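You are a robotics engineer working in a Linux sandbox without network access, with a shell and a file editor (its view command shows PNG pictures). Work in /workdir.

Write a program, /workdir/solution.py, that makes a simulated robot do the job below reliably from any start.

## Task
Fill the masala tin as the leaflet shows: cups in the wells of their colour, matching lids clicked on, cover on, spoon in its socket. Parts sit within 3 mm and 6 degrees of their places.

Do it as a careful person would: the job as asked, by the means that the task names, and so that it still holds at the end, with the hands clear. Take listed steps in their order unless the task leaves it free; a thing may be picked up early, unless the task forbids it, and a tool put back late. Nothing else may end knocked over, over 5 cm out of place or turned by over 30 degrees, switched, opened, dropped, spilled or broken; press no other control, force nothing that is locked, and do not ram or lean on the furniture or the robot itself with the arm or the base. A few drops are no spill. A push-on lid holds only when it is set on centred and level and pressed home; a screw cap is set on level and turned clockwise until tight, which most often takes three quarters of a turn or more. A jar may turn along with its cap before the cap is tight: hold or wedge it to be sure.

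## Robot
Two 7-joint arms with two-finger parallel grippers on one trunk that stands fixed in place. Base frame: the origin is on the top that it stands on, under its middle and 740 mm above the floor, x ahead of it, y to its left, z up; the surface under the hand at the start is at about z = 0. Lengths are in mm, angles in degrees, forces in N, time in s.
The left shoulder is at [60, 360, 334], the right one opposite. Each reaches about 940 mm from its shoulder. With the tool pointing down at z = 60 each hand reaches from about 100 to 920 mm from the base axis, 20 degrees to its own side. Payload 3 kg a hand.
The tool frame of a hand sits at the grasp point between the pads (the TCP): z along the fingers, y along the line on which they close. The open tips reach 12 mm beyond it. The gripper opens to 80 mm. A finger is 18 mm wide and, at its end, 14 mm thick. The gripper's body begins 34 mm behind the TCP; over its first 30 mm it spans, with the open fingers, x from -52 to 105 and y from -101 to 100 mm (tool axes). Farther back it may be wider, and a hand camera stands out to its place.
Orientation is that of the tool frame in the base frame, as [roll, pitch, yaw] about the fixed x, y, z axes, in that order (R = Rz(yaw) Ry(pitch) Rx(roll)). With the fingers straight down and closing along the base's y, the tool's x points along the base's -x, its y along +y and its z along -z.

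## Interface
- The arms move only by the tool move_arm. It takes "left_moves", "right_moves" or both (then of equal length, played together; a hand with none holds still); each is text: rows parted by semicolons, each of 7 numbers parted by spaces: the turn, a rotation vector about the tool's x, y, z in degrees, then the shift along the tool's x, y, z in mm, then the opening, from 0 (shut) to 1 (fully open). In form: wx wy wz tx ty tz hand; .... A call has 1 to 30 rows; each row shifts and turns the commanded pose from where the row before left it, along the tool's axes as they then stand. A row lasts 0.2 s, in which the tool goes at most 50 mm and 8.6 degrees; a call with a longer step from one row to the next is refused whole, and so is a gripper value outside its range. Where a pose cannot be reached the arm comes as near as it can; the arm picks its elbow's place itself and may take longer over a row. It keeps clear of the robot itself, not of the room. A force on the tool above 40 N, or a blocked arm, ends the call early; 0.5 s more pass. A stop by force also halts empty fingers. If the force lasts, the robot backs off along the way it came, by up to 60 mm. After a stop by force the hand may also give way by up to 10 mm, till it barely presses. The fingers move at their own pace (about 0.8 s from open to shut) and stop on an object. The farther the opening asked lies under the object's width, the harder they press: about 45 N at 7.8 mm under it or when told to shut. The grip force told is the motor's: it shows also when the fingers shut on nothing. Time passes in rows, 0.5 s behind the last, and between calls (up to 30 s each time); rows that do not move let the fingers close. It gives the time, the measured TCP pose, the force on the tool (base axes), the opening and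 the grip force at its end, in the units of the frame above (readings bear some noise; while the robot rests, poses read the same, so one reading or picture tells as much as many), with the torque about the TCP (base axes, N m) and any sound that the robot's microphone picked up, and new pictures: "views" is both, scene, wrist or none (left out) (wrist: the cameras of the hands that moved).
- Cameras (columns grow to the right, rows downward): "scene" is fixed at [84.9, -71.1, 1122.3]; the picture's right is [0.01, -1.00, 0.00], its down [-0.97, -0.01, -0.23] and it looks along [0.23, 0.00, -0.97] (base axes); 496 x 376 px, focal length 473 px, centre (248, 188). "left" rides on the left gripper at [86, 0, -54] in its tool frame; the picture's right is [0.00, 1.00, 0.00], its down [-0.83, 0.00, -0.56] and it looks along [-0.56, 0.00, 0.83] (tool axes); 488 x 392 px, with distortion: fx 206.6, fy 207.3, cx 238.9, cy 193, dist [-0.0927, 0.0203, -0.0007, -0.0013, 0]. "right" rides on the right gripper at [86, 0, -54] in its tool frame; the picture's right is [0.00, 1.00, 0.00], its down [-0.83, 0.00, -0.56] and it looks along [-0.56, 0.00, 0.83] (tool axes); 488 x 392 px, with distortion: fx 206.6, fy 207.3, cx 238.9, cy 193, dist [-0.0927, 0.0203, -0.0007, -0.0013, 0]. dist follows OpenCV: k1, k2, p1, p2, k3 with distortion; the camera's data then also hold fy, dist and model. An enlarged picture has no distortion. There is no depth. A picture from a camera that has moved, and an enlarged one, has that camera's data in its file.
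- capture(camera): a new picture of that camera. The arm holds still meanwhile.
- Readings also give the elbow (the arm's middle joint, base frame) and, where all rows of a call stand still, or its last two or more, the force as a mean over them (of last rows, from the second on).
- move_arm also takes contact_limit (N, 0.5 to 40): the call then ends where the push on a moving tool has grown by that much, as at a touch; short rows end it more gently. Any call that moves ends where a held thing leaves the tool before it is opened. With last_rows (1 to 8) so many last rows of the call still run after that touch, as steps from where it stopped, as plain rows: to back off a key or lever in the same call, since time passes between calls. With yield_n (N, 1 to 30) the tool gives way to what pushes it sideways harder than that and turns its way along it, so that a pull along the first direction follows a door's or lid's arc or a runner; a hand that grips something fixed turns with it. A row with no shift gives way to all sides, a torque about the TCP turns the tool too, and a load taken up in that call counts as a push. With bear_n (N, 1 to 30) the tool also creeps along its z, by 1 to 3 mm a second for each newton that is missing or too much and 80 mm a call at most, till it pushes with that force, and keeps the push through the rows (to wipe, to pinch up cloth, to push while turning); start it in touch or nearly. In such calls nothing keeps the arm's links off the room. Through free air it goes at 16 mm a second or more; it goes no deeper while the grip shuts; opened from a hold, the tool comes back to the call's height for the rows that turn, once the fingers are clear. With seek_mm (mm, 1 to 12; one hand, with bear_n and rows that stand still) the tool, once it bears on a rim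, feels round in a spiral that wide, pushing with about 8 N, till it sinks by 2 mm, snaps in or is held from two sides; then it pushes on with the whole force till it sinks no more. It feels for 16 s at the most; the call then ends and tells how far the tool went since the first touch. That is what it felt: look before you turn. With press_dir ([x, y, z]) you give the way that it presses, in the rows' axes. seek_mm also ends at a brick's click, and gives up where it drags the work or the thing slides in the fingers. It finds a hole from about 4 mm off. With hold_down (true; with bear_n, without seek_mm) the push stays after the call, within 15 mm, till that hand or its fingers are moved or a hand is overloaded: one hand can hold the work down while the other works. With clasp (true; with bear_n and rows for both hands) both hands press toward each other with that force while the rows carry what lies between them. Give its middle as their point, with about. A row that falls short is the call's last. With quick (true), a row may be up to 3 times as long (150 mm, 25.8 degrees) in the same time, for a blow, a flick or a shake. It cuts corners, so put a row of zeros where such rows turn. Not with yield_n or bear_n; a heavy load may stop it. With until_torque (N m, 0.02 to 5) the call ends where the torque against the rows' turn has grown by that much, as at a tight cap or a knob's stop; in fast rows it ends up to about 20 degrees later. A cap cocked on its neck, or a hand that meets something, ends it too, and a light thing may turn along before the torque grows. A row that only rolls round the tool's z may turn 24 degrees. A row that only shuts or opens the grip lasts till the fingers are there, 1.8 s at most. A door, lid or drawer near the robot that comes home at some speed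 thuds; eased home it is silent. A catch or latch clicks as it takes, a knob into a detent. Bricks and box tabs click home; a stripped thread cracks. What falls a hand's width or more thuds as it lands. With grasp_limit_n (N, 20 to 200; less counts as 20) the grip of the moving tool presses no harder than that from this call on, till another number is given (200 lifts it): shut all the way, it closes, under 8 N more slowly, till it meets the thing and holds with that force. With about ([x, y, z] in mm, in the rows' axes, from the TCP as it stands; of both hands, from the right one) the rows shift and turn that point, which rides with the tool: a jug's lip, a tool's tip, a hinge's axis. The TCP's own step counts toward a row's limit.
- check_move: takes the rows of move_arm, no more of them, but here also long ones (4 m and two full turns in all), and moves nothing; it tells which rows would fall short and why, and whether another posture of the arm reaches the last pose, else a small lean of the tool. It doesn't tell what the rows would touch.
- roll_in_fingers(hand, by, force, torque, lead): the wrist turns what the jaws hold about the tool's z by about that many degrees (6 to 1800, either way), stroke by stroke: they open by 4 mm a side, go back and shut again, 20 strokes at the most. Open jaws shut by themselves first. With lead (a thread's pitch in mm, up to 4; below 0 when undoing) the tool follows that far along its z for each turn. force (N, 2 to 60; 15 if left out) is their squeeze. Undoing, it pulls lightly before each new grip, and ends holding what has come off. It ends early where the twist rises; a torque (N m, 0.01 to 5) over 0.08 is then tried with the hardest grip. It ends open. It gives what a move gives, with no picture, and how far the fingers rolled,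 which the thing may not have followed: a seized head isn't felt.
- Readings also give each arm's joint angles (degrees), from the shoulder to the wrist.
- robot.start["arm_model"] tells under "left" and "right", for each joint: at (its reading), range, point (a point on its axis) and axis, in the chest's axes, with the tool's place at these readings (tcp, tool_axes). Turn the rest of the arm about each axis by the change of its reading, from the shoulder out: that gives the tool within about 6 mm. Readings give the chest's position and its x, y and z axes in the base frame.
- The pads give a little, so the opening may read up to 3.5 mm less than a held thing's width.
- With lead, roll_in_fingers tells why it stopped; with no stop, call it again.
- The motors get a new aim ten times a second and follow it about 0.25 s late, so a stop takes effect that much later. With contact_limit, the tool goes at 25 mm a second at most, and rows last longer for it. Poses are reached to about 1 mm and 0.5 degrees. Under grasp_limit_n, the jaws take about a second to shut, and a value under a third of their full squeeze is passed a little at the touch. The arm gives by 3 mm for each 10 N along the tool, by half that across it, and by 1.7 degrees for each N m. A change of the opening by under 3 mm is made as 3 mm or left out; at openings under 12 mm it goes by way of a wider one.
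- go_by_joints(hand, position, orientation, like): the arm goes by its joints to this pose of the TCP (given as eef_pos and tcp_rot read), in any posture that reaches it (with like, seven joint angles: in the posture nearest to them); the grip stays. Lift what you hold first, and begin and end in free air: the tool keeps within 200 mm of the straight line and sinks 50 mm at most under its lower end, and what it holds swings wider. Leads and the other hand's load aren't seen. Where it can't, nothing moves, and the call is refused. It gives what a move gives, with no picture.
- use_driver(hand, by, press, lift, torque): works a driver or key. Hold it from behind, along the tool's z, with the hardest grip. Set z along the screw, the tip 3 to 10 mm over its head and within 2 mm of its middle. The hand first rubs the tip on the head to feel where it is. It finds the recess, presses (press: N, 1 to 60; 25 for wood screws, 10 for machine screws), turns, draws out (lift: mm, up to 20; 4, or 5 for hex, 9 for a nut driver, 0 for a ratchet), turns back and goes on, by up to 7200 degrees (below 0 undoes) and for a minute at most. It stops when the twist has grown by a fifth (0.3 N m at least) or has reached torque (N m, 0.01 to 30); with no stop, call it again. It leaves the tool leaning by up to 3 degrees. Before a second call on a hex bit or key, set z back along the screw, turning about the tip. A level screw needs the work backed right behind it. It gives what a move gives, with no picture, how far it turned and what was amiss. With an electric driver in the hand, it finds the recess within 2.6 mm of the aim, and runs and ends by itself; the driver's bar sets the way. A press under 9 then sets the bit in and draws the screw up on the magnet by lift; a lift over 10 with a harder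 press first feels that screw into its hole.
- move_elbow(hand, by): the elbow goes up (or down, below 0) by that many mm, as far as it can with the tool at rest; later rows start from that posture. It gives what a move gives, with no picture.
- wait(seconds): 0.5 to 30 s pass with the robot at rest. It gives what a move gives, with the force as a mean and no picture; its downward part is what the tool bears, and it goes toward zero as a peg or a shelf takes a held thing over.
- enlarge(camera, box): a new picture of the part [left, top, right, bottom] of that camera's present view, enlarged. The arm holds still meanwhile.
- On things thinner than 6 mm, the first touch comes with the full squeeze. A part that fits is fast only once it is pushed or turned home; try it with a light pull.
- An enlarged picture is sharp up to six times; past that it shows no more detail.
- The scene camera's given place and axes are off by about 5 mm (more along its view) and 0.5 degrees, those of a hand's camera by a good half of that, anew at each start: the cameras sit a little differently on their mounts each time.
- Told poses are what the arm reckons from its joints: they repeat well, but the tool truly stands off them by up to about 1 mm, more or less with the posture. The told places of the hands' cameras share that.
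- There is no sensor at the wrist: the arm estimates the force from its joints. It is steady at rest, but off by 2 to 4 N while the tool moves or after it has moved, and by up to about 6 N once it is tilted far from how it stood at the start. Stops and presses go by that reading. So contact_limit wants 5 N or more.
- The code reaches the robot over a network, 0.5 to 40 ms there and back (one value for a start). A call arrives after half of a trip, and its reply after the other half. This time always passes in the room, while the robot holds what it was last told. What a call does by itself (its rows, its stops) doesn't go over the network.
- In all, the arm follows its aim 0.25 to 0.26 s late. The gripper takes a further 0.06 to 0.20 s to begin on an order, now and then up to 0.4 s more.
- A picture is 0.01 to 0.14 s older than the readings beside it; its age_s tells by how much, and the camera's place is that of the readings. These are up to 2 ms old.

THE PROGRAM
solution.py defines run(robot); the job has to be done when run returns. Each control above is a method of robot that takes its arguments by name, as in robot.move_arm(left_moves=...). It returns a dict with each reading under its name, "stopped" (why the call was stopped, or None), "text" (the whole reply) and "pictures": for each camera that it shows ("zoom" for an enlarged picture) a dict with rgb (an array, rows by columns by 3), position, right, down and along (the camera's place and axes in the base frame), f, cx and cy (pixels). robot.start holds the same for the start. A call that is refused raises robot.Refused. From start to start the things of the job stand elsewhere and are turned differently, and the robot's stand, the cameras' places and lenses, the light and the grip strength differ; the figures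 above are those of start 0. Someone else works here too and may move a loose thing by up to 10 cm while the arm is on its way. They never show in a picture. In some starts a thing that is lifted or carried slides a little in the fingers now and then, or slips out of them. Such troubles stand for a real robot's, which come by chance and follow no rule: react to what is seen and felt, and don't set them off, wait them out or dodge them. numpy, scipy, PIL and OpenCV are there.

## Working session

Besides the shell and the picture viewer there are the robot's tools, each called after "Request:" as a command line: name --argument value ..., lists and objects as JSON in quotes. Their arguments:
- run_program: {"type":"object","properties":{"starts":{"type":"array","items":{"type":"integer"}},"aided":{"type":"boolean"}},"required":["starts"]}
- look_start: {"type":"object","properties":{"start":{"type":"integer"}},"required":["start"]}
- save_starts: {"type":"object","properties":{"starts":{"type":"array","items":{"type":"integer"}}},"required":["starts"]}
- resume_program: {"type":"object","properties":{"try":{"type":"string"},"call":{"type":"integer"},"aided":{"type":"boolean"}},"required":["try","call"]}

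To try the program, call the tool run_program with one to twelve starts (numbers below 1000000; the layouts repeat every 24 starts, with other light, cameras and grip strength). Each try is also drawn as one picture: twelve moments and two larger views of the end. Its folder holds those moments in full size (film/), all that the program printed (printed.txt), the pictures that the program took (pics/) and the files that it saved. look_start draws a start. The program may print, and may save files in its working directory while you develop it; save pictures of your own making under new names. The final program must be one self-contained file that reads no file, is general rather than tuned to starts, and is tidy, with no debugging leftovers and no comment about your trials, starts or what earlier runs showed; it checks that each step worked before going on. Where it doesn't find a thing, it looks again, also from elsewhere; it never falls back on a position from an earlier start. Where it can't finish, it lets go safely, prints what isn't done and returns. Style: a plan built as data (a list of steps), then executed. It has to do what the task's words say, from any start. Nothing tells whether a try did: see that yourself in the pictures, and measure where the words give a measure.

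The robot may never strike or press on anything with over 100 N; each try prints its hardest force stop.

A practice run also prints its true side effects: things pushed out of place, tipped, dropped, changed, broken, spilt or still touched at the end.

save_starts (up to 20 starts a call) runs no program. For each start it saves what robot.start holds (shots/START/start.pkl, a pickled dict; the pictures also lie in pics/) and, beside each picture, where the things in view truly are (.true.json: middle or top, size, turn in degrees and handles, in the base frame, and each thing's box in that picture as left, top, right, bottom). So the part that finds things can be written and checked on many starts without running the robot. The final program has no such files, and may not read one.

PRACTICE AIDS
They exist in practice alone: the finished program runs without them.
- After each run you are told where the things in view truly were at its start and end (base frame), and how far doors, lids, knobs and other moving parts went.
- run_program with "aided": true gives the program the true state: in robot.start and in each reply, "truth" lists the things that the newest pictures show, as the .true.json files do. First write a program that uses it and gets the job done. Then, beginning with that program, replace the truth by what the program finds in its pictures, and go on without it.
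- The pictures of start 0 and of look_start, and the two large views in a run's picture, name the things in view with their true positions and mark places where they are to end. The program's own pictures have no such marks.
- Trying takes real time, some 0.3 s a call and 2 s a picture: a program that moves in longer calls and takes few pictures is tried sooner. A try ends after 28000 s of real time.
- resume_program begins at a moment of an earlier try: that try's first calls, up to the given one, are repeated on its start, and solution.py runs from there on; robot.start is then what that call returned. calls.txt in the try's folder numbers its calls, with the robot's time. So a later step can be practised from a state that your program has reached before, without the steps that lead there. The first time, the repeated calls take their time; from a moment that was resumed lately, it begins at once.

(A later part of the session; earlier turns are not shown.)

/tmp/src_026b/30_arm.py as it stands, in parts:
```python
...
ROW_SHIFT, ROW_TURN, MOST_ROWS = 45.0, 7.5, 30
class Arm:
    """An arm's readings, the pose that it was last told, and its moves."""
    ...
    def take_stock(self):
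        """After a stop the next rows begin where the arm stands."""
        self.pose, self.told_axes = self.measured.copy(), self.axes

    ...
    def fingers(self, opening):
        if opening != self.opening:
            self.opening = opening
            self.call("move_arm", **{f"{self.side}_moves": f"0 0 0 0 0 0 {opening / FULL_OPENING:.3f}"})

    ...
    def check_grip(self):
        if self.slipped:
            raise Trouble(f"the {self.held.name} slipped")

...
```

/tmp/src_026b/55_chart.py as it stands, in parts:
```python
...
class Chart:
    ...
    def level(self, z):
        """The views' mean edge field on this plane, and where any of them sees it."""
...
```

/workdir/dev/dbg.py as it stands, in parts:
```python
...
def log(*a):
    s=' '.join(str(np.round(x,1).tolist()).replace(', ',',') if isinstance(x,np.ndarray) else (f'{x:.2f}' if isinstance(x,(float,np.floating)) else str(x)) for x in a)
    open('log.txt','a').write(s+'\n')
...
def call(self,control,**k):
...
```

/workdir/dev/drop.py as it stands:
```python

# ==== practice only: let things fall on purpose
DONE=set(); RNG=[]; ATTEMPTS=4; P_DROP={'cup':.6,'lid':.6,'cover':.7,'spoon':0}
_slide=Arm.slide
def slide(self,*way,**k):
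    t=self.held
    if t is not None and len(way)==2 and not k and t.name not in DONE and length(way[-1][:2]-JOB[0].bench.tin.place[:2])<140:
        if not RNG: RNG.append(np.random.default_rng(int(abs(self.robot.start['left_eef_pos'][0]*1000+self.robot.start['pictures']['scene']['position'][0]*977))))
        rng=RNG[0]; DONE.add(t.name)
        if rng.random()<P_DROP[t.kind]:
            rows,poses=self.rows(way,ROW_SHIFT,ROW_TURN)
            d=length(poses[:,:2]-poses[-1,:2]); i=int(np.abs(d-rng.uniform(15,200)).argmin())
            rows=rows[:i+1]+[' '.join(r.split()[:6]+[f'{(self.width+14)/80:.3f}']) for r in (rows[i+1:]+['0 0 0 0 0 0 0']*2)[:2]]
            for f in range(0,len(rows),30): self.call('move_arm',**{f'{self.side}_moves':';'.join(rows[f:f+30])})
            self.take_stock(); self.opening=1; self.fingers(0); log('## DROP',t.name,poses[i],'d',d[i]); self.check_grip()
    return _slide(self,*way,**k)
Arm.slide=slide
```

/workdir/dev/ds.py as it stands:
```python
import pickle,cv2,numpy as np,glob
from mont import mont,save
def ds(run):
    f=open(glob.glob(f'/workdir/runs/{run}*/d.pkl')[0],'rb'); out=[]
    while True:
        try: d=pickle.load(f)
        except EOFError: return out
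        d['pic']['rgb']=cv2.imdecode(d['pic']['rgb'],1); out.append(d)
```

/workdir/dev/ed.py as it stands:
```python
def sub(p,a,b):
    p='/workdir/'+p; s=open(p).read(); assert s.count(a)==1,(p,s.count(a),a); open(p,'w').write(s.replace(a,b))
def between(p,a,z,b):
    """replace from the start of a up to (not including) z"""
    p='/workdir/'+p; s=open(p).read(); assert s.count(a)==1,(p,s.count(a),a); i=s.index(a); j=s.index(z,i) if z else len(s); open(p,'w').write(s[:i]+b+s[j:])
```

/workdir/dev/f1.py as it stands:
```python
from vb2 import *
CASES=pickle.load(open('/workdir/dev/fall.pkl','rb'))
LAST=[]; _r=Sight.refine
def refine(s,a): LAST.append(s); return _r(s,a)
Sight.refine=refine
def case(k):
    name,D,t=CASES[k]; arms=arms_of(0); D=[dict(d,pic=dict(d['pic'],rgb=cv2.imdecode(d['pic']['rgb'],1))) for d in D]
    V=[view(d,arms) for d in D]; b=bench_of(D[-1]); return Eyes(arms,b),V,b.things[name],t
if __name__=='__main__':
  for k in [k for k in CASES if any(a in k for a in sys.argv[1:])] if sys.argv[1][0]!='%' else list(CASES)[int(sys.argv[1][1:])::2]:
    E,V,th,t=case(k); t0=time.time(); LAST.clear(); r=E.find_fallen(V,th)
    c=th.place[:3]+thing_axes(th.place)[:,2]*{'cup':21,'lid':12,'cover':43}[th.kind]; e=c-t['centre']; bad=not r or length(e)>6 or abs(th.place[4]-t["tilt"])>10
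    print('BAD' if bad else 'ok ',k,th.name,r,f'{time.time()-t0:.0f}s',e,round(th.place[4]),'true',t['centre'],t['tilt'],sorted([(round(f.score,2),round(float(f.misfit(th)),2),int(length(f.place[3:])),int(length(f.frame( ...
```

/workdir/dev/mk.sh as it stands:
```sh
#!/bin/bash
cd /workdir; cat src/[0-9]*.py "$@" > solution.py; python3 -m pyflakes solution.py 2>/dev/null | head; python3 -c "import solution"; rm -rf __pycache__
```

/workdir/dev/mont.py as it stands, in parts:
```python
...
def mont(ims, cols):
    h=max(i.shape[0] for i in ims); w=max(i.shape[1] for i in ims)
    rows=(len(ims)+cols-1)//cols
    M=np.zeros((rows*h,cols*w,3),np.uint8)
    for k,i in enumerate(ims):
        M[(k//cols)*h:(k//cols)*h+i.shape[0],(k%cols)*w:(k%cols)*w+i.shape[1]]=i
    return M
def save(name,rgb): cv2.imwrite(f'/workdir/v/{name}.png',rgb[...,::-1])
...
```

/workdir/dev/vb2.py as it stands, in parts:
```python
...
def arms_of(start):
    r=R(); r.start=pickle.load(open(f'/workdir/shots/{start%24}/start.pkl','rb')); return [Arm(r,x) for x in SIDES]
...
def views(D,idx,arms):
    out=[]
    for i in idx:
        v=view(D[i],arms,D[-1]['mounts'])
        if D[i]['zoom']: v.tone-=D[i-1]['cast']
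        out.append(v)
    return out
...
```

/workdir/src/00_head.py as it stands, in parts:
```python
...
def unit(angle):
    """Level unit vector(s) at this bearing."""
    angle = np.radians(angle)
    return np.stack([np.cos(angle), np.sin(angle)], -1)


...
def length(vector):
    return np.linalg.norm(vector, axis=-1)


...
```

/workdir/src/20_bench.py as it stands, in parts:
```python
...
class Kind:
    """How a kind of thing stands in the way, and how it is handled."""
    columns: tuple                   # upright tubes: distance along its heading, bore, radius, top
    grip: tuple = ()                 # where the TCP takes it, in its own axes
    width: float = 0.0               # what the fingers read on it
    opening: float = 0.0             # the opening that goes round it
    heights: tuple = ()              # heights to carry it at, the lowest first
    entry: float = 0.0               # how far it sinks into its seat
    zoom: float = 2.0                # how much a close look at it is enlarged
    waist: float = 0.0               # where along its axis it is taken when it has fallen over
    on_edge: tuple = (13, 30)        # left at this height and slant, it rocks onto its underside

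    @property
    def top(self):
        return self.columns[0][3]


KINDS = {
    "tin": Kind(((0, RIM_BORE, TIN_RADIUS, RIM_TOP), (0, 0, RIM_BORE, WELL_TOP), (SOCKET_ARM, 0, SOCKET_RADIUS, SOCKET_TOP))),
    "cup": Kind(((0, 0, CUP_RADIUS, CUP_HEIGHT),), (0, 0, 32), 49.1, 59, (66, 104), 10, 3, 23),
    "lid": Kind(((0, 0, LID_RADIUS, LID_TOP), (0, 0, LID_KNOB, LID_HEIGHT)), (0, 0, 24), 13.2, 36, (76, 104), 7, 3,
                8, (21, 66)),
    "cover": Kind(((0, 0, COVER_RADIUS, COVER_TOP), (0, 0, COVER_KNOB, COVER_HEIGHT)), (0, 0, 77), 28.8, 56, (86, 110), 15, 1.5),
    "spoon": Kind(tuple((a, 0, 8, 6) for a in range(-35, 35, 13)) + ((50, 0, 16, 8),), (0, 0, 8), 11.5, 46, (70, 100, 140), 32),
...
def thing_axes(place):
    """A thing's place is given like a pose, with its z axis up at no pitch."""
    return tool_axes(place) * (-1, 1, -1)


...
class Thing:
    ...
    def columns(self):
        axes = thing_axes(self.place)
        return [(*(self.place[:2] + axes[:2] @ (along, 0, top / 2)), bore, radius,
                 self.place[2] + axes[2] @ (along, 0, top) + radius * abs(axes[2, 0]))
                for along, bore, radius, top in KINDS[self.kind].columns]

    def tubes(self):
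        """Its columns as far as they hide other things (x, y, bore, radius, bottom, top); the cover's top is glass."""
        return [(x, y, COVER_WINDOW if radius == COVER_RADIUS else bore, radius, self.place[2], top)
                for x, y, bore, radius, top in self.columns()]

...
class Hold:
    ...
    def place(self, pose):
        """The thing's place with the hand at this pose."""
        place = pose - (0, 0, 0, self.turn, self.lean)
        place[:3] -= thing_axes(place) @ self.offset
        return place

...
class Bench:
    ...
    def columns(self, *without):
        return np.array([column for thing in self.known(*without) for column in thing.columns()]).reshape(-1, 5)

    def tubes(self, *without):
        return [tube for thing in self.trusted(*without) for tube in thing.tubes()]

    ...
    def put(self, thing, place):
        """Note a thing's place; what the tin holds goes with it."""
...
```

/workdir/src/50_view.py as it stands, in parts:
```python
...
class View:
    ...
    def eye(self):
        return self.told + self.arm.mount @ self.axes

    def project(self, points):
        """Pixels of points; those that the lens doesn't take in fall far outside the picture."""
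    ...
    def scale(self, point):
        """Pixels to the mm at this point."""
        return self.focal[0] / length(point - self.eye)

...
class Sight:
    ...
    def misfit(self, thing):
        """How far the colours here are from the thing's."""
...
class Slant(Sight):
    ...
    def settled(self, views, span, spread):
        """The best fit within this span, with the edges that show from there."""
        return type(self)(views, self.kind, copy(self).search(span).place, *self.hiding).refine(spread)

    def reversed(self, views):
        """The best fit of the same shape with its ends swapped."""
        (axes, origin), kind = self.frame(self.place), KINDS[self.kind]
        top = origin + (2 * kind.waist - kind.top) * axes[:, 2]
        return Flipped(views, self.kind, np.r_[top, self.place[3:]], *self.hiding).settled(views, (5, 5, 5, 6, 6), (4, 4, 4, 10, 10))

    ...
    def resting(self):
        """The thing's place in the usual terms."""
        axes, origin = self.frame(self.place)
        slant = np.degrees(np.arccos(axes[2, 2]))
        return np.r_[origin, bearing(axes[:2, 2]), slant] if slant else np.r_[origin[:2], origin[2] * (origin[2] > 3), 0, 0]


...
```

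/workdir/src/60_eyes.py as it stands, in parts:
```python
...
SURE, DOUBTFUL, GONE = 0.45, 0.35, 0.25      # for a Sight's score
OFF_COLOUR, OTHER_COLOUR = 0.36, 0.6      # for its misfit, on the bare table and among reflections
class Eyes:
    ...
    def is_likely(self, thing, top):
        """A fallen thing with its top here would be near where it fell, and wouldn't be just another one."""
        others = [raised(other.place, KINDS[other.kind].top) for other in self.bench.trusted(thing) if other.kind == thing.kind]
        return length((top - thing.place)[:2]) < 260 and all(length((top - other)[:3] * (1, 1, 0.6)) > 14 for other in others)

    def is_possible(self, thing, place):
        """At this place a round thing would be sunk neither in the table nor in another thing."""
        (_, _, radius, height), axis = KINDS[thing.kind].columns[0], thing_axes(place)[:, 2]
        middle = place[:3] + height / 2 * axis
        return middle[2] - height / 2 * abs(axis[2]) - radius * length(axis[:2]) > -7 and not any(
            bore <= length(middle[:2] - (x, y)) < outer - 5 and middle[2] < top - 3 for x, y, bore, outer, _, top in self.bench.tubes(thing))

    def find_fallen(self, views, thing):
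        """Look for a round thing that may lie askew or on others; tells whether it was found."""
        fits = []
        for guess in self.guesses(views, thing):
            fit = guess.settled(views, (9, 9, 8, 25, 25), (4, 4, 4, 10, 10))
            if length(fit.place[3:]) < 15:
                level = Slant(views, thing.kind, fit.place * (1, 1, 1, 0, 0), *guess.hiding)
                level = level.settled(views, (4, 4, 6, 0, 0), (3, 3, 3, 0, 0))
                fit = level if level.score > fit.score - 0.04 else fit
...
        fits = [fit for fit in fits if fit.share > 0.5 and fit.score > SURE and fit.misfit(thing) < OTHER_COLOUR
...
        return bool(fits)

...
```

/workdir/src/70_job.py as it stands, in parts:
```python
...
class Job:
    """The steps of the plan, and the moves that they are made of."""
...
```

```bash
cd /workdir; cat > /tmp/e.py <<'EOF'
import sys; sys.path.insert(0,'/workdir/dev')
from ed import *
E='src/60_eyes.py'
between(E,"            if thing.spice and fit.score > DOUBTFUL:","        return bool(fits)","""            fits += [fit, fit.reversed(views)] if thing.spice and fit.score > DOUBTFUL else [fit]
        fits = [fit for fit in fits if fit.share > 0.5 and fit.score > SURE and fit.misfit(thing) < OTHER_COLOUR
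                and self.is_likely(thing, fit.place) and self.is_possible(thing, fit.resting)]
        if fits:        # of two that fit alike, the nearer and more upright one
            self.bench.put(thing, max(fits, key=lambda fit: fit.score - fit.misfit(thing) / 4
                                      - (fit.resting[4] + length((fit.place - thing.place)[:2])) / 3000).resting)
""")
EOF
dev/py /tmp/e.py; dev/mk.sh dev/dbg.py dev/drop.py; cd dev; (./py f1.py %0 > /tmp/f0.txt &  ./py f1.py %1 > /tmp/f1.txt; wait); cat /tmp/f0.txt /tmp/f1.txt | grep -c ok; grep -h BAD /tmp/f0.txt /tmp/f1.txt | cut -c1-250
```

```text
Still running in the background as job /tmp/bash_jobs.1000/1c16115362da (pid 9284).
```

```bash
for i in $(seq 55); do [ -f /tmp/bash_jobs.1000/1c16115362da/rc ] && break; sleep 10; done; cat /tmp/bash_jobs.1000/1c16115362da/std*; cat /tmp/f?.txt | wc -l
```

```text
96
BAD 026_32_33 fennel cup True 28s [ 0.6  0.8 -3.7] 134 true [315.0, -244.0, 35.0] 43 [(0.85, 0.35, 3, 120), (0.75, 0.45, 46, 3), (0.74, 0.45, 43, 2), (0.73, 0.44, 0, 247)]
BAD 026_32_214 chilli lid True 23s [218.4 -85.6  24.6] 173 true [131.0, -103.0, 12.0] 0 [(0.85, 0.45, 7, 235), (0.69, 0.13, 0, 1), (0.59, 0.06, 13, 5), (0.61, 0.25, 5, 294)]
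BAD 027_40_33 fennel cup True 23s [-0.7  1.3 -3.1] 24 true [393.0, -68.0, 34.0] 37 [(0.56, 0.29, 23, 3), (0.53, 0.27, 23, 5), (0.58, 0.46, 28, 3), (0.59, 0.52, 45, 4)]
99
```

```bash
cd /workdir; cat > /tmp/e.py <<'EOF'
import sys; sys.path.insert(0,'/workdir/dev')
from ed import *
E='src/60_eyes.py'; B='src/20_bench.py'
between(E,"        (_, _, radius, height), axis = KINDS","    def find_fallen","""        kind, axis = KINDS[thing.kind], thing_axes(place)[:, 2]
        lowest = place[2] + min(0, kind.top * axis[2]) - kind.columns[0][2] * length(axis[:2])
        waist = place[:3] + kind.waist * axis
        return lowest > -7 and not any(bore <= length(waist[:2] - (x, y)) < radius - 5 and waist[2] < top - 3
                                       for x, y, bore, radius, _, top in self.bench.tubes(thing))

""")
sub(E,"""                fit = level if level.score > fit.score - 0.04 else fit
""","""                fit = level if level.score > fit.score - 0.04 else fit
            else:
                fit = max(fit, fit.settled(views, (6, 6, 6, 18, 18), (4, 4, 4, 10, 10)), key=lambda fit: fit.score)
""")
sub(B,"waist: float = 0.0               # where along its axis it is taken when it has fallen over","waist: float = 0.0               # where along its axis its bulk lies; it is taken there when it has fallen over")
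sub(B,"(86, 110), 15, 1.5),","(86, 110), 15, 1.5, 58),")
EOF
dev/py /tmp/e.py; dev/mk.sh dev/dbg.py dev/drop.py; cd dev; (./py f1.py 026_32_33 026_34_52 026_32_214 027_38_85 026_38_39 027_40_13 027_40_150 > /tmp/f0.txt &  ./py f1.py 027_34_43 027_36_32 027_38_130 027_40_33 027_28_54 027_28_90 027_36_9 > /tmp/f1.txt; wait); cut -c1-250 /tmp/f0.txt /tmp/f1.txt
```

```text
ok  026_32_33 fennel cup True 35s [ 0.8  0.7 -3.6] 44 true [315.0, -244.0, 35.0] 43 []
ok  026_32_214 chilli lid True 18s [-1.   0.6  0. ] 0 true [131.0, -103.0, 12.0] 0 []
ok  026_34_52 fennel cup True 36s [ 0.1  0.6 -3.5] 33 true [297.0, -181.0, 34.0] 32 []
ok  026_38_39 masala cup True 31s [-1.2  0.6 -0.2] 72 true [312.0, 200.0, 33.0] 71 []
ok  027_38_85 turmeric cup True 38s [ 0.6 -0.5 -1. ] 179 true [538.0, 296.0, 21.0] 180 []
ok  027_40_132 turmeric lid True 23s [0.3 1.7 0.2] 144 true [511.0, 73.0, 13.0] 144 []
ok  027_40_136 turmeric lid True 23s [ 0.6 -0.3 -0.3] 151 true [511.0, 73.0, 13.0] 144 []
ok  027_40_150 turmeric lid True 23s [ 0.4 -0.3 -0.8] 151 true [517.0, 99.0, 13.0] 143 []
ok  027_28_54 coriander cup True 43s [ 0.3  0.2 -2.7] 31 true [382.0, -127.0, 34.0] 29 []
ok  027_28_90 mustard cup True 36s [ 0.1 -1.  -0.8] 72 true [281.0, -198.0, 33.0] 71 []
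ok  027_34_43 fennel cup True 43s [ 0.7  1.  -1. ] 69 true [304.0, -194.0, 34.0] 68 []
ok  027_36_32 fennel cup True 46s [ 0.6  1.8 -1.6] 72 true [425.0, 52.0, 33.0] 73 []
ok  027_38_130 mustard cup True 45s [-1.  -0.3 -0.7] 100 true [281.0, 210.0, 32.0] 101 []
ok  027_40_33 fennel cup True 41s [-0.7 -0.1 -1.7] 38 true [393.0, -68.0, 34.0] 37 []
```

```bash
cd /workdir; sed -i 's/ATTEMPTS=4; //' dev/drop.py; cat > dev/drop2.py <<'EOF'

# ==== practice only: let the cover and the spoon fall, and misplace the tin in the program's mind
DONE=set(); RNG=[]
def rng(robot):
    if not RNG: RNG.append(np.random.default_rng(int(abs(robot.start['left_eef_pos'][0]*1000+robot.start['pictures']['scene']['position'][0]*977))))
    return RNG[0]
_slide=Arm.slide
def slide(self,*way,**k):
    t=self.held
    if t is not None and not k and t.name not in DONE and ((t.kind=='cover' and len(way)==2) or (t.kind=='spoon' and len(way)==3 and rng(self.robot).random()<.6)):
        DONE.add(t.name); rows,poses=self.rows(way,ROW_SHIFT,ROW_TURN); i=int(rng(self.robot).uniform(.2,1)*len(rows))
        rows=rows[:i+1]+[' '.join(r.split()[:6]+[f'{(self.width+20)/80:.3f}']) for r in (rows[i+1:]+['0 0 0 0 0 0 0']*2)[:2]]
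        for f in range(0,len(rows),30): self.call('move_arm',**{f'{self.side}_moves':';'.join(rows[f:f+30])})
        self.take_stock(); self.opening=1; self.fingers(0); log('## DROP',t.name,poses[i]); self.check_grip()
    return _slide(self,*way,**k)
Arm.slide=slide
_fetch=Job.fetch
def fetch(self,thing):
    r=rng(self.arms[0].robot); late=r.random()<.5
    def fake():
        if 'tin'+thing.name not in DONE and r.random()<(.3 if thing.kind in('cover','spoon') else .12):
            d=np.r_[r.uniform(15,90)*unit(r.uniform(0,360)),0,r.uniform(-12,12),0]; self.bench.put(self.bench.tin,self.bench.tin.place+d); log('## FAKE TIN',d)
        DONE.add('tin'+thing.name)
    fake(); return _fetch(self,thing)
Job.fetch=fetch
EOF
dev/mk.sh dev/dbg.py dev/drop.py
```

```text
(no output)
```

Request:
run_program --starts '[27,28,34,36,38,40]' --aided true

```text
start 27: the program ran to its end; ended at 673 s after 331 calls; force stops 0; side effects: none; picture: runs/028_start27/film.png
truly, at the start (base frame, mm): masala tin base middle [350.0, 95.0, 18.0], turned -90.0 degrees; masala cup middle [623.0, 402.0, 21.0], turned -160.0 degrees; turmeric cup middle [436.0, 506.0, 21.0], turned -39.0 degrees; chilli cup middle [293.0, 424.0, 21.0], turned -97.0 degrees; fennel cup middle [298.0, 350.0, 21.0], turned -95.0 degrees; mustard cup middle [198.0, 453.0, 21.0], turned 89.0 degrees; cumin cup middle [509.0, 301.0, 21.0], turned 45.0 degrees; coriander cup middle [539.0, 406.0, 21.0], turned -65.0 degrees; masala tin cover middle [475.0, -179.0, 43.0], turned 5.0 degrees; spice spoon middle [510.0, 118.0, 6.0], turned -156.0 degrees; masala lid middle [119.0, 106.0, 12.0], turned 167.0 degrees; turmeric lid middle [398.0, 334.0, 12.0], turned -29.0 degrees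; chilli lid middle [169.0, 255.0, 12.0], turned -132.0 degrees; fennel lid middle [197.0, -236.0, 12.0], turned 151.0 degrees; mustard lid middle [351.0, 496.0, 12.0], turned 83.0 degrees; cumin lid middle [221.0, -134.0, 12.0], turned 65.0 degrees
truly, at the end (base frame, mm): masala tin base middle [350.0, 96.0, 18.0], turned -90.0 degrees; masala cup middle [201.0, -26.0, 21.0], turned -136.0 degrees; turmeric cup middle [418.0, 110.0, 25.0], turned 3.0 degrees; chilli cup middle [385.0, 50.0, 25.0], turned -74.0 degrees; fennel cup middle [316.0, 49.0, 25.0], turned -46.0 degrees; mustard cup middle [198.0, 453.0, 21.0], turned 89.0 degrees; cumin cup middle [509.0, 301.0, 21.0], turned 45.0 degrees; coriander cup middle [383.0, 165.0, 33.0], turned -107.0 degrees; masala tin cover middle [475.0, -179.0, 43.0], turned 5.0 degrees; spice spoon middle [531.0, 25.0, 6.0], turned -162.0 degrees; masala lid middle [119.0, 106.0, 12.0], turned 167.0 degrees; turmeric lid middle [398.0, 334.0, 12.0], turned -29.0 degrees; chilli lid middle [169.0, 255.0, 12.0], turned -132.0 degrees; fennel lid middle [197.0, -236.0, 12.0], turned 151.0 degrees; mustard lid middle [351.0, 496.0, 12.0], turned 83.0 degrees; cumin lid middle [221.0, -134.0, 12.0], turned 65.0 degrees
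masala cup into its well: the masala cup slipped
fennel cup into its well: the fennel cup slipped
chilli cup into its well: the chilli cup slipped
turmeric cup into its well: the turmeric cup slipped
coriander cup into its well: the coriander cup slipped
coriander cup into its well: no way to take the coriander cup
coriander cup into its well: no way to take the coriander cup
coriander cup into its well: no way to take the coriander cup
coriander cup into its well: no way to take the coriander cup
coriander cup into its well: no way to take the coriander cup
coriander cup into its well: no way to take the coriander cup
coriander cup into its well: no way to take the coriander cup
coriander cup into its well: no way to take the coriander cup
coriander cup into its well: no way to take the coriander cup
Not done: coriander cup into its well; cumin cup into its well; mustard cup into its well; fennel lid onto its cup; chilli lid onto its cup; turmeric lid onto its cup; masala lid onto its cup; coriander lid onto its cup; cumin lid onto its cup; mustard lid onto its cup; cover onto the tin; spoon into its socket; hands clear

start 28: the program ran to its end; ended at 719 s after 356 calls; force stops 0; side effects: none; picture: runs/028_start28/film.png
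truly, at the start (base frame, mm): masala tin base middle [350.0, -204.0, 18.0], turned -90.0 degrees; masala cup middle [437.0, 122.0, 21.0], turned 1.0 degrees; turmeric cup middle [498.0, 42.0, 21.0], turned 102.0 degrees; chilli cup middle [605.0, 217.0, 21.0], turned -16.0 degrees; fennel cup middle [127.0, -2.0, 21.0], turned 116.0 degrees; mustard cup middle [259.0, 7.0, 21.0], turned -3.0 degrees; cumin cup middle [400.0, 25.0, 21.0], turned 146.0 degrees; coriander cup middle [225.0, 149.0, 21.0], turned 11.0 degrees; masala tin cover middle [443.0, -527.0, 43.0], turned 89.0 degrees; spice spoon middle [517.0, -196.0, 6.0], turned -166.0 degrees; masala lid middle [202.0, -443.0, 12.0], turned -77.0 degrees; turmeric lid middle [485.0, 227.0, 12.0], turned 40.0 degrees; chilli lid middle [328.0, 263.0, 12.0], turned 86.0 degrees; fennel lid middle [202.0, -595.0, 12.0], turned -35.0 degrees; mustard lid middle [525.0, -63.0, 12.0], turned -160.0 degrees; cumin lid middle [127.0, -228.0, 12.0], turned -38.0 degrees
truly, at the end (base frame, mm): masala tin base middle [350.0, -205.0, 18.0], turned -90.0 degrees; masala cup middle [411.0, -5.0, 21.0], turned -14.0 degrees; turmeric cup middle [420.0, -190.0, 25.0], turned -169.0 degrees; chilli cup middle [385.0, -249.0, 25.0], turned 0.0 degrees; fennel cup middle [316.0, -250.0, 25.0], turned -173.0 degrees; mustard cup middle [277.0, -201.0, 34.0], turned -51.0 degrees; cumin cup middle [316.0, -131.0, 25.0], turned -94.0 degrees; coriander cup middle [385.0, -131.0, 25.0], turned -24.0 degrees; masala tin cover middle [443.0, -527.0, 43.0], turned 89.0 degrees; spice spoon middle [329.0, 114.0, 6.0], turned -72.0 degrees; masala lid middle [202.0, -443.0, 12.0], turned -77.0 degrees; turmeric lid middle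 [485.0, 227.0, 12.0], turned 40.0 degrees; chilli lid middle [328.0, 263.0, 12.0], turned 86.0 degrees; fennel lid middle [202.0, -595.0, 12.0], turned -35.0 degrees; mustard lid middle [525.0, -63.0, 12.0], turned -160.0 degrees; cumin lid middle [127.0, -228.0, 12.0], turned -38.0 degrees
fennel cup into its well: the fennel cup slipped
coriander cup into its well: the coriander cup slipped
cumin cup into its well: the cumin cup isn't where it was
cumin cup into its well: the cumin cup slipped
mustard cup into its well: the mustard cup slipped
mustard cup into its well: no way to take the mustard cup
mustard cup into its well: no way to take the mustard cup
mustard cup into its well: no way to take the mustard cup
mustard cup into its well: no way to take the mustard cup
mustard cup into its well: no way to take the mustard cup
mustard cup into its well: no way to take the mustard cup
mustard cup into its well: no way to take the mustard cup
mustard cup into its well: no way to take the mustard cup
mustard cup into its well: no way to take the mustard cup
Not done: mustard cup into its well; fennel lid onto its cup; chilli lid onto its cup; turmeric lid onto its cup; masala lid onto its cup; coriander lid onto its cup; cumin lid onto its cup; mustard lid onto its cup; cover onto the tin; spoon into its socket; hands clear

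start 34: the program ran to its end; ended at 1678 s after 734 calls; force stops 0; side effects: none; picture: runs/028_start34/film.png
truly, at the start (base frame, mm): masala tin base middle [367.0, -202.0, 18.0], turned -91.0 degrees; masala cup middle [459.0, 0.0, 21.0], turned 149.0 degrees; turmeric cup middle [174.0, -149.0, 21.0], turned -90.0 degrees; chilli cup middle [301.0, -12.0, 21.0], turned 154.0 degrees; fennel cup middle [135.0, 81.0, 21.0], turned 10.0 degrees; mustard cup middle [450.0, 109.0, 21.0], turned -158.0 degrees; cumin cup middle [338.0, 78.0, 21.0], turned -62.0 degrees; coriander cup middle [249.0, 130.0, 21.0], turned 19.0 degrees; masala tin cover middle [465.0, -556.0, 43.0], turned -94.0 degrees; spice spoon middle [526.0, -131.0, 6.0], turned -145.0 degrees; masala lid middle [152.0, -534.0, 12.0], turned 94.0 degrees; turmeric lid middle [437.0, 230.0, 12.0], turned -114.0 degrees; chilli lid middle [122.0, -248.0, 12.0], turned 173.0 degrees; fennel lid middle [219.0, -637.0, 12.0], turned -51.0 degrees; mustard lid middle [225.0, 218.0, 12.0], turned 159.0 degrees; cumin lid middle [417.0, -387.0, 12.0], turned 4.0 degrees
truly, at the end (base frame, mm): masala tin base middle [367.0, -202.0, 18.0], turned -91.0 degrees; masala cup middle [368.0, -187.0, 25.0], turned 148.0 degrees; turmeric cup middle [436.0, -189.0, 25.0], turned 82.0 degrees; chilli cup middle [401.0, -248.0, 25.0], turned -177.0 degrees; fennel cup middle [331.0, -247.0, 25.0], turned 35.0 degrees; mustard cup middle [299.0, -186.0, 25.0], turned -84.0 degrees; cumin cup middle [334.0, -128.0, 25.0], turned 8.0 degrees; coriander cup middle [402.0, -129.0, 25.0], turned -10.0 degrees; masala tin cover middle [465.0, -556.0, 43.0], turned -94.0 degrees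; spice spoon middle [569.0, 213.0, 6.0], turned -72.0 degrees; masala lid middle [152.0, -534.0, 12.0], turned 94.0 degrees; turmeric lid middle [474.0, -54.0, 13.0], turned 14.0 degrees; chilli lid middle [401.0, -248.0, 52.0], turned 143.0 degrees; fennel lid middle [331.0, -247.0, 52.0], turned -23.0 degrees; mustard lid middle [225.0, 218.0, 12.0], turned 159.0 degrees; cumin lid middle [417.0, -387.0, 12.0], turned 4.0 degrees
masala cup into its well: the masala cup slipped
fennel cup into its well: the fennel cup slipped
fennel cup into its well: not where it was: fennel cup
fennel cup into its well: not where it was: fennel cup
turmeric cup into its well: the turmeric cup slipped
turmeric cup into its well: not where it was: turmeric cup
turmeric cup into its well: not found: turmeric cup
coriander cup into its well: the coriander cup slipped
cumin cup into its well: the cumin cup slipped
chilli lid onto its cup: the chilli lid slipped
turmeric lid onto its cup: the turmeric lid slipped
turmeric lid onto its cup: no way to take the turmeric lid
turmeric lid onto its cup: no way to take the turmeric lid
turmeric lid onto its cup: no way to take the turmeric lid
turmeric lid onto its cup: no way to take the turmeric lid
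turmeric lid onto its cup: no way to take the turmeric lid
turmeric lid onto its cup: no way to take the turmeric lid
turmeric lid onto its cup: no way to take the turmeric lid
turmeric lid onto its cup: no way to take the turmeric lid
turmeric lid onto its cup: no way to take the turmeric lid
Not done: turmeric lid onto its cup; masala lid onto its cup; coriander lid onto its cup; cumin lid onto its cup; mustard lid onto its cup; cover onto the tin; spoon into its socket; hands clear

start 36: the program ran to its end; ended at 468 s after 198 calls; force stops 0; side effects: none; picture: runs/028_start36/film.png
truly, at the start (base frame, mm): masala tin base middle [352.0, 41.0, 18.0], turned -90.0 degrees; masala cup middle [242.0, 456.0, 21.0], turned -26.0 degrees; turmeric cup middle [489.0, 250.0, 21.0], turned -69.0 degrees; chilli cup middle [390.0, 512.0, 21.0], turned -123.0 degrees; fennel cup middle [522.0, 165.0, 21.0], turned -159.0 degrees; mustard cup middle [524.0, 454.0, 21.0], turned -17.0 degrees; cumin cup middle [242.0, 336.0, 21.0], turned -134.0 degrees; coriander cup middle [490.0, 357.0, 21.0], turned 69.0 degrees; masala tin cover middle [496.0, -304.0, 43.0], turned 15.0 degrees; spice spoon middle [535.0, 40.0, 6.0], turned 177.0 degrees; masala lid middle [247.0, -198.0, 12.0], turned 57.0 degrees; turmeric lid middle [251.0, 220.0, 12.0], turned 24.0 degrees; chilli lid middle [148.0, -67.0, 12.0], turned -33.0 degrees; fennel lid middle [142.0, -251.0, 12.0], turned -84.0 degrees; mustard lid middle [356.0, 313.0, 12.0], turned -121.0 degrees; cumin lid middle [163.0, -164.0, 12.0], turned 113.0 degrees
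truly, at the end (base frame, mm): masala tin base middle [352.0, 41.0, 18.0], turned -90.0 degrees; masala cup middle [351.0, 55.0, 25.0], turned 11.0 degrees; turmeric cup middle [489.0, 250.0, 21.0], turned -69.0 degrees; chilli cup middle [424.0, 54.0, 34.0], turned -11.0 degrees; fennel cup middle [317.0, -5.0, 25.0], turned -120.0 degrees; mustard cup middle [524.0, 454.0, 21.0], turned -17.0 degrees; cumin cup middle [242.0, 336.0, 21.0], turned -134.0 degrees; coriander cup middle [490.0, 357.0, 21.0], turned 69.0 degrees; masala tin cover middle [496.0, -304.0, 43.0], turned 15.0 degrees; spice spoon middle [521.0, 20.0, 6.0], turned 153.0 degrees; masala lid middle [247.0, -198.0, 12.0], turned 57.0 degrees; turmeric lid middle [251.0, 220.0, 12.0], turned 24.0 degrees; chilli lid middle [148.0, -67.0, 12.0], turned -33.0 degrees; fennel lid middle [142.0, -251.0, 12.0], turned -84.0 degrees; mustard lid middle [356.0, 313.0, 12.0], turned -121.0 degrees; cumin lid middle [163.0, -164.0, 12.0], turned 113.0 degrees
masala cup into its well: the masala cup slipped
fennel cup into its well: the fennel cup slipped
chilli cup into its well: the chilli cup slipped
chilli cup into its well: no way to take the chilli cup
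chilli cup into its well: no way to take the chilli cup
chilli cup into its well: no way to take the chilli cup
chilli cup into its well: no way to take the chilli cup
chilli cup into its well: no way to take the chilli cup
chilli cup into its well: no way to take the chilli cup
chilli cup into its well: no way to take the chilli cup
chilli cup into its well: no way to take the chilli cup
chilli cup into its well: no way to take the chilli cup
Not done: chilli cup into its well; turmeric cup into its well; coriander cup into its well; cumin cup into its well; mustard cup into its well; fennel lid onto its cup; chilli lid onto its cup; turmeric lid onto its cup; masala lid onto its cup; coriander lid onto its cup; cumin lid onto its cup; mustard lid onto its cup; cover onto the tin; spoon into its socket; hands clear

start 38: the program ran to its end; ended at 1124 s after 519 calls; force stops 0; side effects: none; picture: runs/028_start38/film.png
truly, at the start (base frame, mm): masala tin base middle [350.0, 195.0, 18.0], turned -90.0 degrees; masala cup middle [358.0, 402.0, 21.0], turned 70.0 degrees; turmeric cup middle [575.0, 435.0, 21.0], turned -106.0 degrees; chilli cup middle [494.0, 451.0, 21.0], turned 54.0 degrees; fennel cup middle [260.0, 407.0, 21.0], turned 66.0 degrees; mustard cup middle [414.0, 474.0, 21.0], turned 178.0 degrees; cumin cup middle [171.0, 162.0, 21.0], turned 44.0 degrees; coriander cup middle [521.0, 342.0, 21.0], turned -117.0 degrees; masala tin cover middle [416.0, -112.0, 43.0], turned 117.0 degrees; spice spoon middle [521.0, 176.0, 6.0], turned -162.0 degrees; masala lid middle [176.0, 74.0, 12.0], turned 160.0 degrees; turmeric lid middle [177.0, 277.0, 12.0], turned -145.0 degrees; chilli lid middle [243.0, 651.0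, 12.0], turned -138.0 degrees; fennel lid middle [120.0, -200.0, 12.0], turned 134.0 degrees; mustard lid middle [380.0, 581.0, 12.0], turned 86.0 degrees; cumin lid middle [151.0, -90.0, 12.0], turned -100.0 degrees
truly, at the end (base frame, mm): masala tin base middle [350.0, 195.0, 18.0], turned -90.0 degrees; masala cup middle [260.0, 12.0, 21.0], turned 84.0 degrees; turmeric cup middle [419.0, 209.0, 25.0], turned -107.0 degrees; chilli cup middle [384.0, 150.0, 25.0], turned 2.0 degrees; fennel cup middle [316.0, 151.0, 25.0], turned 53.0 degrees; mustard cup middle [414.0, 474.0, 21.0], turned 178.0 degrees; cumin cup middle [315.0, 269.0, 31.0], turned 106.0 degrees; coriander cup middle [384.0, 269.0, 25.0], turned -21.0 degrees; masala tin cover middle [416.0, -112.0, 43.0], turned 117.0 degrees; spice spoon middle [494.0, 95.0, 6.0], turned 153.0 degrees; masala lid middle [176.0, 74.0, 12.0], turned 160.0 degrees; turmeric lid middle [177.0, 277.0, 12.0], turned -145.0 degrees; chilli lid middle [243.0, 651.0, 12.0], turned -138.0 degrees; fennel lid middle [120.0, -200.0, 12.0], turned 134.0 degrees; mustard lid middle [380.0, 581.0, 12.0], turned 86.0 degrees; cumin lid middle [151.0, -90.0, 12.0], turned -100.0 degrees
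masala cup into its well: the masala cup slipped
fennel cup into its well: the fennel cup slipped
fennel cup into its well: the fennel cup slipped
chilli cup into its well: the chilli cup slipped
turmeric cup into its well: the turmeric cup slipped
coriander cup into its well: the coriander cup slipped
coriander cup into its well: the turmeric cup isn't where it was
cumin cup into its well: the cumin cup slipped
cumin cup into its well: no way to take the cumin cup
cumin cup into its well: no way to take the cumin cup
cumin cup into its well: no way to take the cumin cup
cumin cup into its well: no way to take the cumin cup
cumin cup into its well: no way to take the cumin cup
cumin cup into its well: no way to take the cumin cup
cumin cup into its well: no way to take the cumin cup
cumin cup into its well: no way to take the cumin cup
cumin cup into its well: no way to take the cumin cup
Not done: cumin cup into its well; mustard cup into its well; fennel lid onto its cup; chilli lid onto its cup; turmeric lid onto its cup; masala lid onto its cup; coriander lid onto its cup; cumin lid onto its cup; mustard lid onto its cup; cover onto the tin; spoon into its socket; hands clear

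start 40: the program ran to its end; ended at 1185 s after 638 calls; force stops 0; side effects: none; picture: runs/028_start40/film.png
truly, at the start (base frame, mm): masala tin base middle [359.0, -147.0, 18.0], turned -89.0 degrees; masala cup middle [487.0, 113.0, 21.0], turned -20.0 degrees; turmeric cup middle [208.0, 60.0, 21.0], turned 151.0 degrees; chilli cup middle [614.0, 217.0, 21.0], turned -72.0 degrees; fennel cup middle [469.0, 225.0, 21.0], turned -170.0 degrees; mustard cup middle [551.0, 9.0, 21.0], turned 88.0 degrees; cumin cup middle [387.0, 64.0, 21.0], turned 152.0 degrees; coriander cup middle [376.0, 164.0, 21.0], turned 82.0 degrees; masala tin cover middle [525.0, -482.0, 43.0], turned 63.0 degrees; spice spoon middle [535.0, -151.0, 6.0], turned -155.0 degrees; masala lid middle [226.0, -374.0, 12.0], turned -92.0 degrees; turmeric lid middle [234.0, 364.0, 12.0], turned -81.0 degrees; chilli lid middle [59.0, 151.0, 12.0], turned -30.0 degrees; fennel lid middle [118.0, -244.0, 12.0], turned -68.0 degrees; mustard lid middle [254.0, 192.0, 12.0], turned 22.0 degrees; cumin lid middle [149.0, -74.0, 12.0], turned 179.0 degrees
truly, at the end (base frame, mm): masala tin base middle [359.0, -147.0, 18.0], turned -90.0 degrees; masala cup middle [359.0, -134.0, 25.0], turned -19.0 degrees; turmeric cup middle [428.0, -133.0, 25.0], turned -135.0 degrees; chilli cup middle [394.0, -192.0, 25.0], turned -57.0 degrees; fennel cup middle [325.0, -194.0, 25.0], turned 75.0 degrees; mustard cup middle [288.0, -134.0, 25.0], turned -119.0 degrees; cumin cup middle [324.0, -74.0, 25.0], turned -136.0 degrees; coriander cup middle [393.0, -73.0, 25.0], turned 9.0 degrees; masala tin cover middle [525.0, -482.0, 43.0], turned 63.0 degrees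; spice spoon middle [297.0, 85.0, 6.0], turned -28.0 degrees; masala lid middle [359.0, -134.0, 52.0], turned -104.0 degrees; turmeric lid middle [428.0, -133.0, 52.0], turned 31.0 degrees; chilli lid middle [394.0, -192.0, 52.0], turned -44.0 degrees; fennel lid middle [325.0, -194.0, 52.0], turned -53.0 degrees; mustard lid middle [254.0, 192.0, 12.0], turned 22.0 degrees; cumin lid middle [281.0, -87.0, 35.0], turned -161.0 degrees
fennel cup into its well: the fennel cup slipped
coriander cup into its well: the coriander cup slipped
cumin cup into its well: the cumin cup slipped
mustard cup into its well: the mustard cup slipped
turmeric lid onto its cup: the turmeric lid slipped
coriander lid onto its cup: the coriander lid slipped
cumin lid onto its cup: the cumin lid slipped
cumin lid onto its cup: no way to take the cumin lid
cumin lid onto its cup: no way to take the cumin lid
cumin lid onto its cup: no way to take the cumin lid
cumin lid onto its cup: no way to take the cumin lid
cumin lid onto its cup: no way to take the cumin lid
cumin lid onto its cup: no way to take the cumin lid
cumin lid onto its cup: no way to take the cumin lid
cumin lid onto its cup: no way to take the cumin lid
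cumin lid onto its cup: no way to take the cumin lid
Not done: cumin lid onto its cup; mustard lid onto its cup; cover onto the tin; spoon into its socket; hands clear
```

```bash
cd /workdir; for s in 27 28 34 36 38 40; do echo "== $s"; grep -e '^## [fD]' -e '^#  take' -e CRASH runs/028_start$s/log.txt | tail -n 5 | cut -c1-170; done; cd dev; cat > t4.py <<'EOF'
from vb2 import *
ims=[]; S={}
for s,n in ((27,'coriander cup'),(28,'mustard cup'),(34,'turmeric lid'),(36,'chilli cup'),(38,'cumin cup'),(40,'cumin lid')):
    D=ds(f'028_start{s}'); arms=arms_of(s); idx=[i for i,d in enumerate(D) if n in d['seen'] and not d['zoom'] and not d['held']][-4:]
    c=np.array(D[-1]['truth'][n]['centre']); V=views(D,idx,arms); V.sort(key=lambda v:length(v.eye[:2]-c[:2]))
    for v in V[:2]:
        u=v.project(c); r=75*v.scale(c); M=np.array([[120/r,0,120-u[0]*120/r],[0,120/r,120-u[1]*120/r]])
        ims.append(cv2.warpAffine(np.clip(255*(v.colour/255)**.7,0,255).astype('u1'),M,(240,240),flags=cv2.INTER_CUBIC))
save('a',mont(ims,4))
EOF
./py t4.py
```

```text
== 27
#  take turmeric cup left [419.2,130.0,15.2,0.0,0.0] lean 0.00 turn 0.00 h 195.00 merit 49.89 to [418.4,110.6,36.0,195.0,0.0]
#  take coriander cup left [537.8,406.6,0.0,0.0,0.0] lean 0.00 turn 0.00 h 315.00 merit 48.39 to [383.5,170.2,36.0,254.9,0.0]
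## DROP coriander cup [414.4,217.4,98.0,1706.9,0.0] d 56.46
## fallen coriander cup True 4 40s [396.6,179.5,25.0,-133.0,72.5] true ([384.0, 165.0, 33.0], [0.0, 66.0], 72, True)
#  take masala cup left [348.9,110.5,4.0,269.9,0.0] lean 0 turn 0 h 599.91 merit 43.52 to [200.0,-26.0,32.0,630.0,0.0]
== 28
#  take cumin cup left [470.3,114.0,0.0,90.2,0.0] lean 0.00 turn 0.00 h 285.19 merit 49.14 to [314.9,-131.0,36.0,314.9,0.0]
#  take mustard cup left [257.2,5.6,0.0,0.0,0.0] lean 0.00 turn 0.00 h 255.00 merit 38.78 to [280.8,-191.4,36.0,180.0,0.0]
## DROP mustard cup [273.7,-132.3,98.0,1282.5,0.0] d 59.54
## fallen mustard cup True 4 38s [280.8,-182.9,24.7,-100.7,66.1] true ([277.0, -201.0, 34.0], [-5.0, 73.0], 64, True)
#  take masala cup left [349.8,-191.4,4.0,270.0,0.0] lean 0 turn 0 h 600.01 merit 43.88 to [410.0,-6.0,32.0,585.0,0.0]
== 34
#  take chilli lid right [346.1,-152.9,44.6,-74.2,1.3] lean 0.00 turn 0.00 h 120.85 merit 38.94 to [400.4,-248.1,64.0,118.4,0.0]
#  take turmeric lid left [436.6,230.9,0.0,0.0,0.0] lean 0.00 turn 0.00 h 300.00 merit 39.97 to [436.8,-188.6,64.0,298.9,0.0]
## DROP turmeric lid [436.7,-62.7,100.0,3179.2,0.0] d 125.85
## fallen turmeric lid True 4 13s [480.8,-51.5,23.2,-169.4,151.6] true ([474.0, -54.0, 13.0], [-12.0, 39.0], 144, True)
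## fallen turmeric lid True 4 14s [480.3,-52.1,22.1,-166.1,153.4] true ([474.0, -54.0, 13.0], [-12.0, 39.0], 144, True)
== 36
#  take fennel cup left [407.1,61.2,12.9,-19.6,30.8] lean 0.00 turn 0.00 h -4.64 merit 48.64 to [317.1,-4.1,36.0,45.4,0.0]
#  take chilli cup left [389.5,513.2,0.0,0.0,0.0] lean 0.00 turn 0.00 h 345.00 merit 34.95 to [386.7,-3.3,36.0,315.5,0.0]
## DROP chilli cup [387.2,82.8,98.0,1400.4,0.0] d 86.08
## fallen chilli cup True 4 38s [435.0,52.6,15.6,164.1,29.2] true ([424.0, 54.0, 34.0], [3.0, 65.0], 151, True)
## fallen chilli cup True 4 42s [414.5,58.1,51.5,-15.3,152.9] true ([424.0, 54.0, 34.0], [3.0, 65.0], 151, True)
== 38
#  take turmeric cup left [259.3,10.9,0.0,-44.9,0.0] lean 0.00 turn 0.00 h 195.10 merit 38.75 to [417.2,208.6,36.0,179.4,0.0]
#  take cumin cup right [170.5,162.5,0.0,0.0,0.0] lean 0.00 turn 0.00 h 75.00 merit 42.18 to [314.5,270.6,36.0,134.5,0.0]
## DROP cumin cup [278.5,243.6,98.0,479.6,0.0] d 45.04
## fallen cumin cup True 3 22s [320.2,273.2,5.9,-150.7,20.7] true ([315.0, 270.0, 31.0], [1.0, 62.0], 20, True)
#  take masala cup right [348.5,210.5,4.0,269.5,0.0] lean 0 turn 0 h 299.50 merit 40.03 to [260.0,10.0,32.0,315.0,0.0]
== 40
#  take coriander lid left [388.3,108.0,-0.0,0.0,0.0] lean 0.00 turn 0.00 h 270.00 merit 39.98 to [392.5,-73.3,64.0,270.8,0.0]
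#  take cumin lid left [148.1,-74.7,0.0,0.0,0.0] lean 0.00 turn 0.00 h 210.00 merit 39.98 to [323.3,-74.8,64.0,210.7,0.0]
## DROP cumin lid [235.7,-74.8,100.0,930.3,0.0] d 87.57
## fallen cumin lid True 4 16s [274.2,-83.8,25.1,-31.1,38.8] true ([281.0, -87.0, 35.0], [3.0, 68.0], 41, True)
## fallen cumin lid True 4 15s [274.3,-84.1,24.9,-30.4,36.1] true ([281.0, -87.0, 35.0], [3.0, 68.0], 41, True)
```

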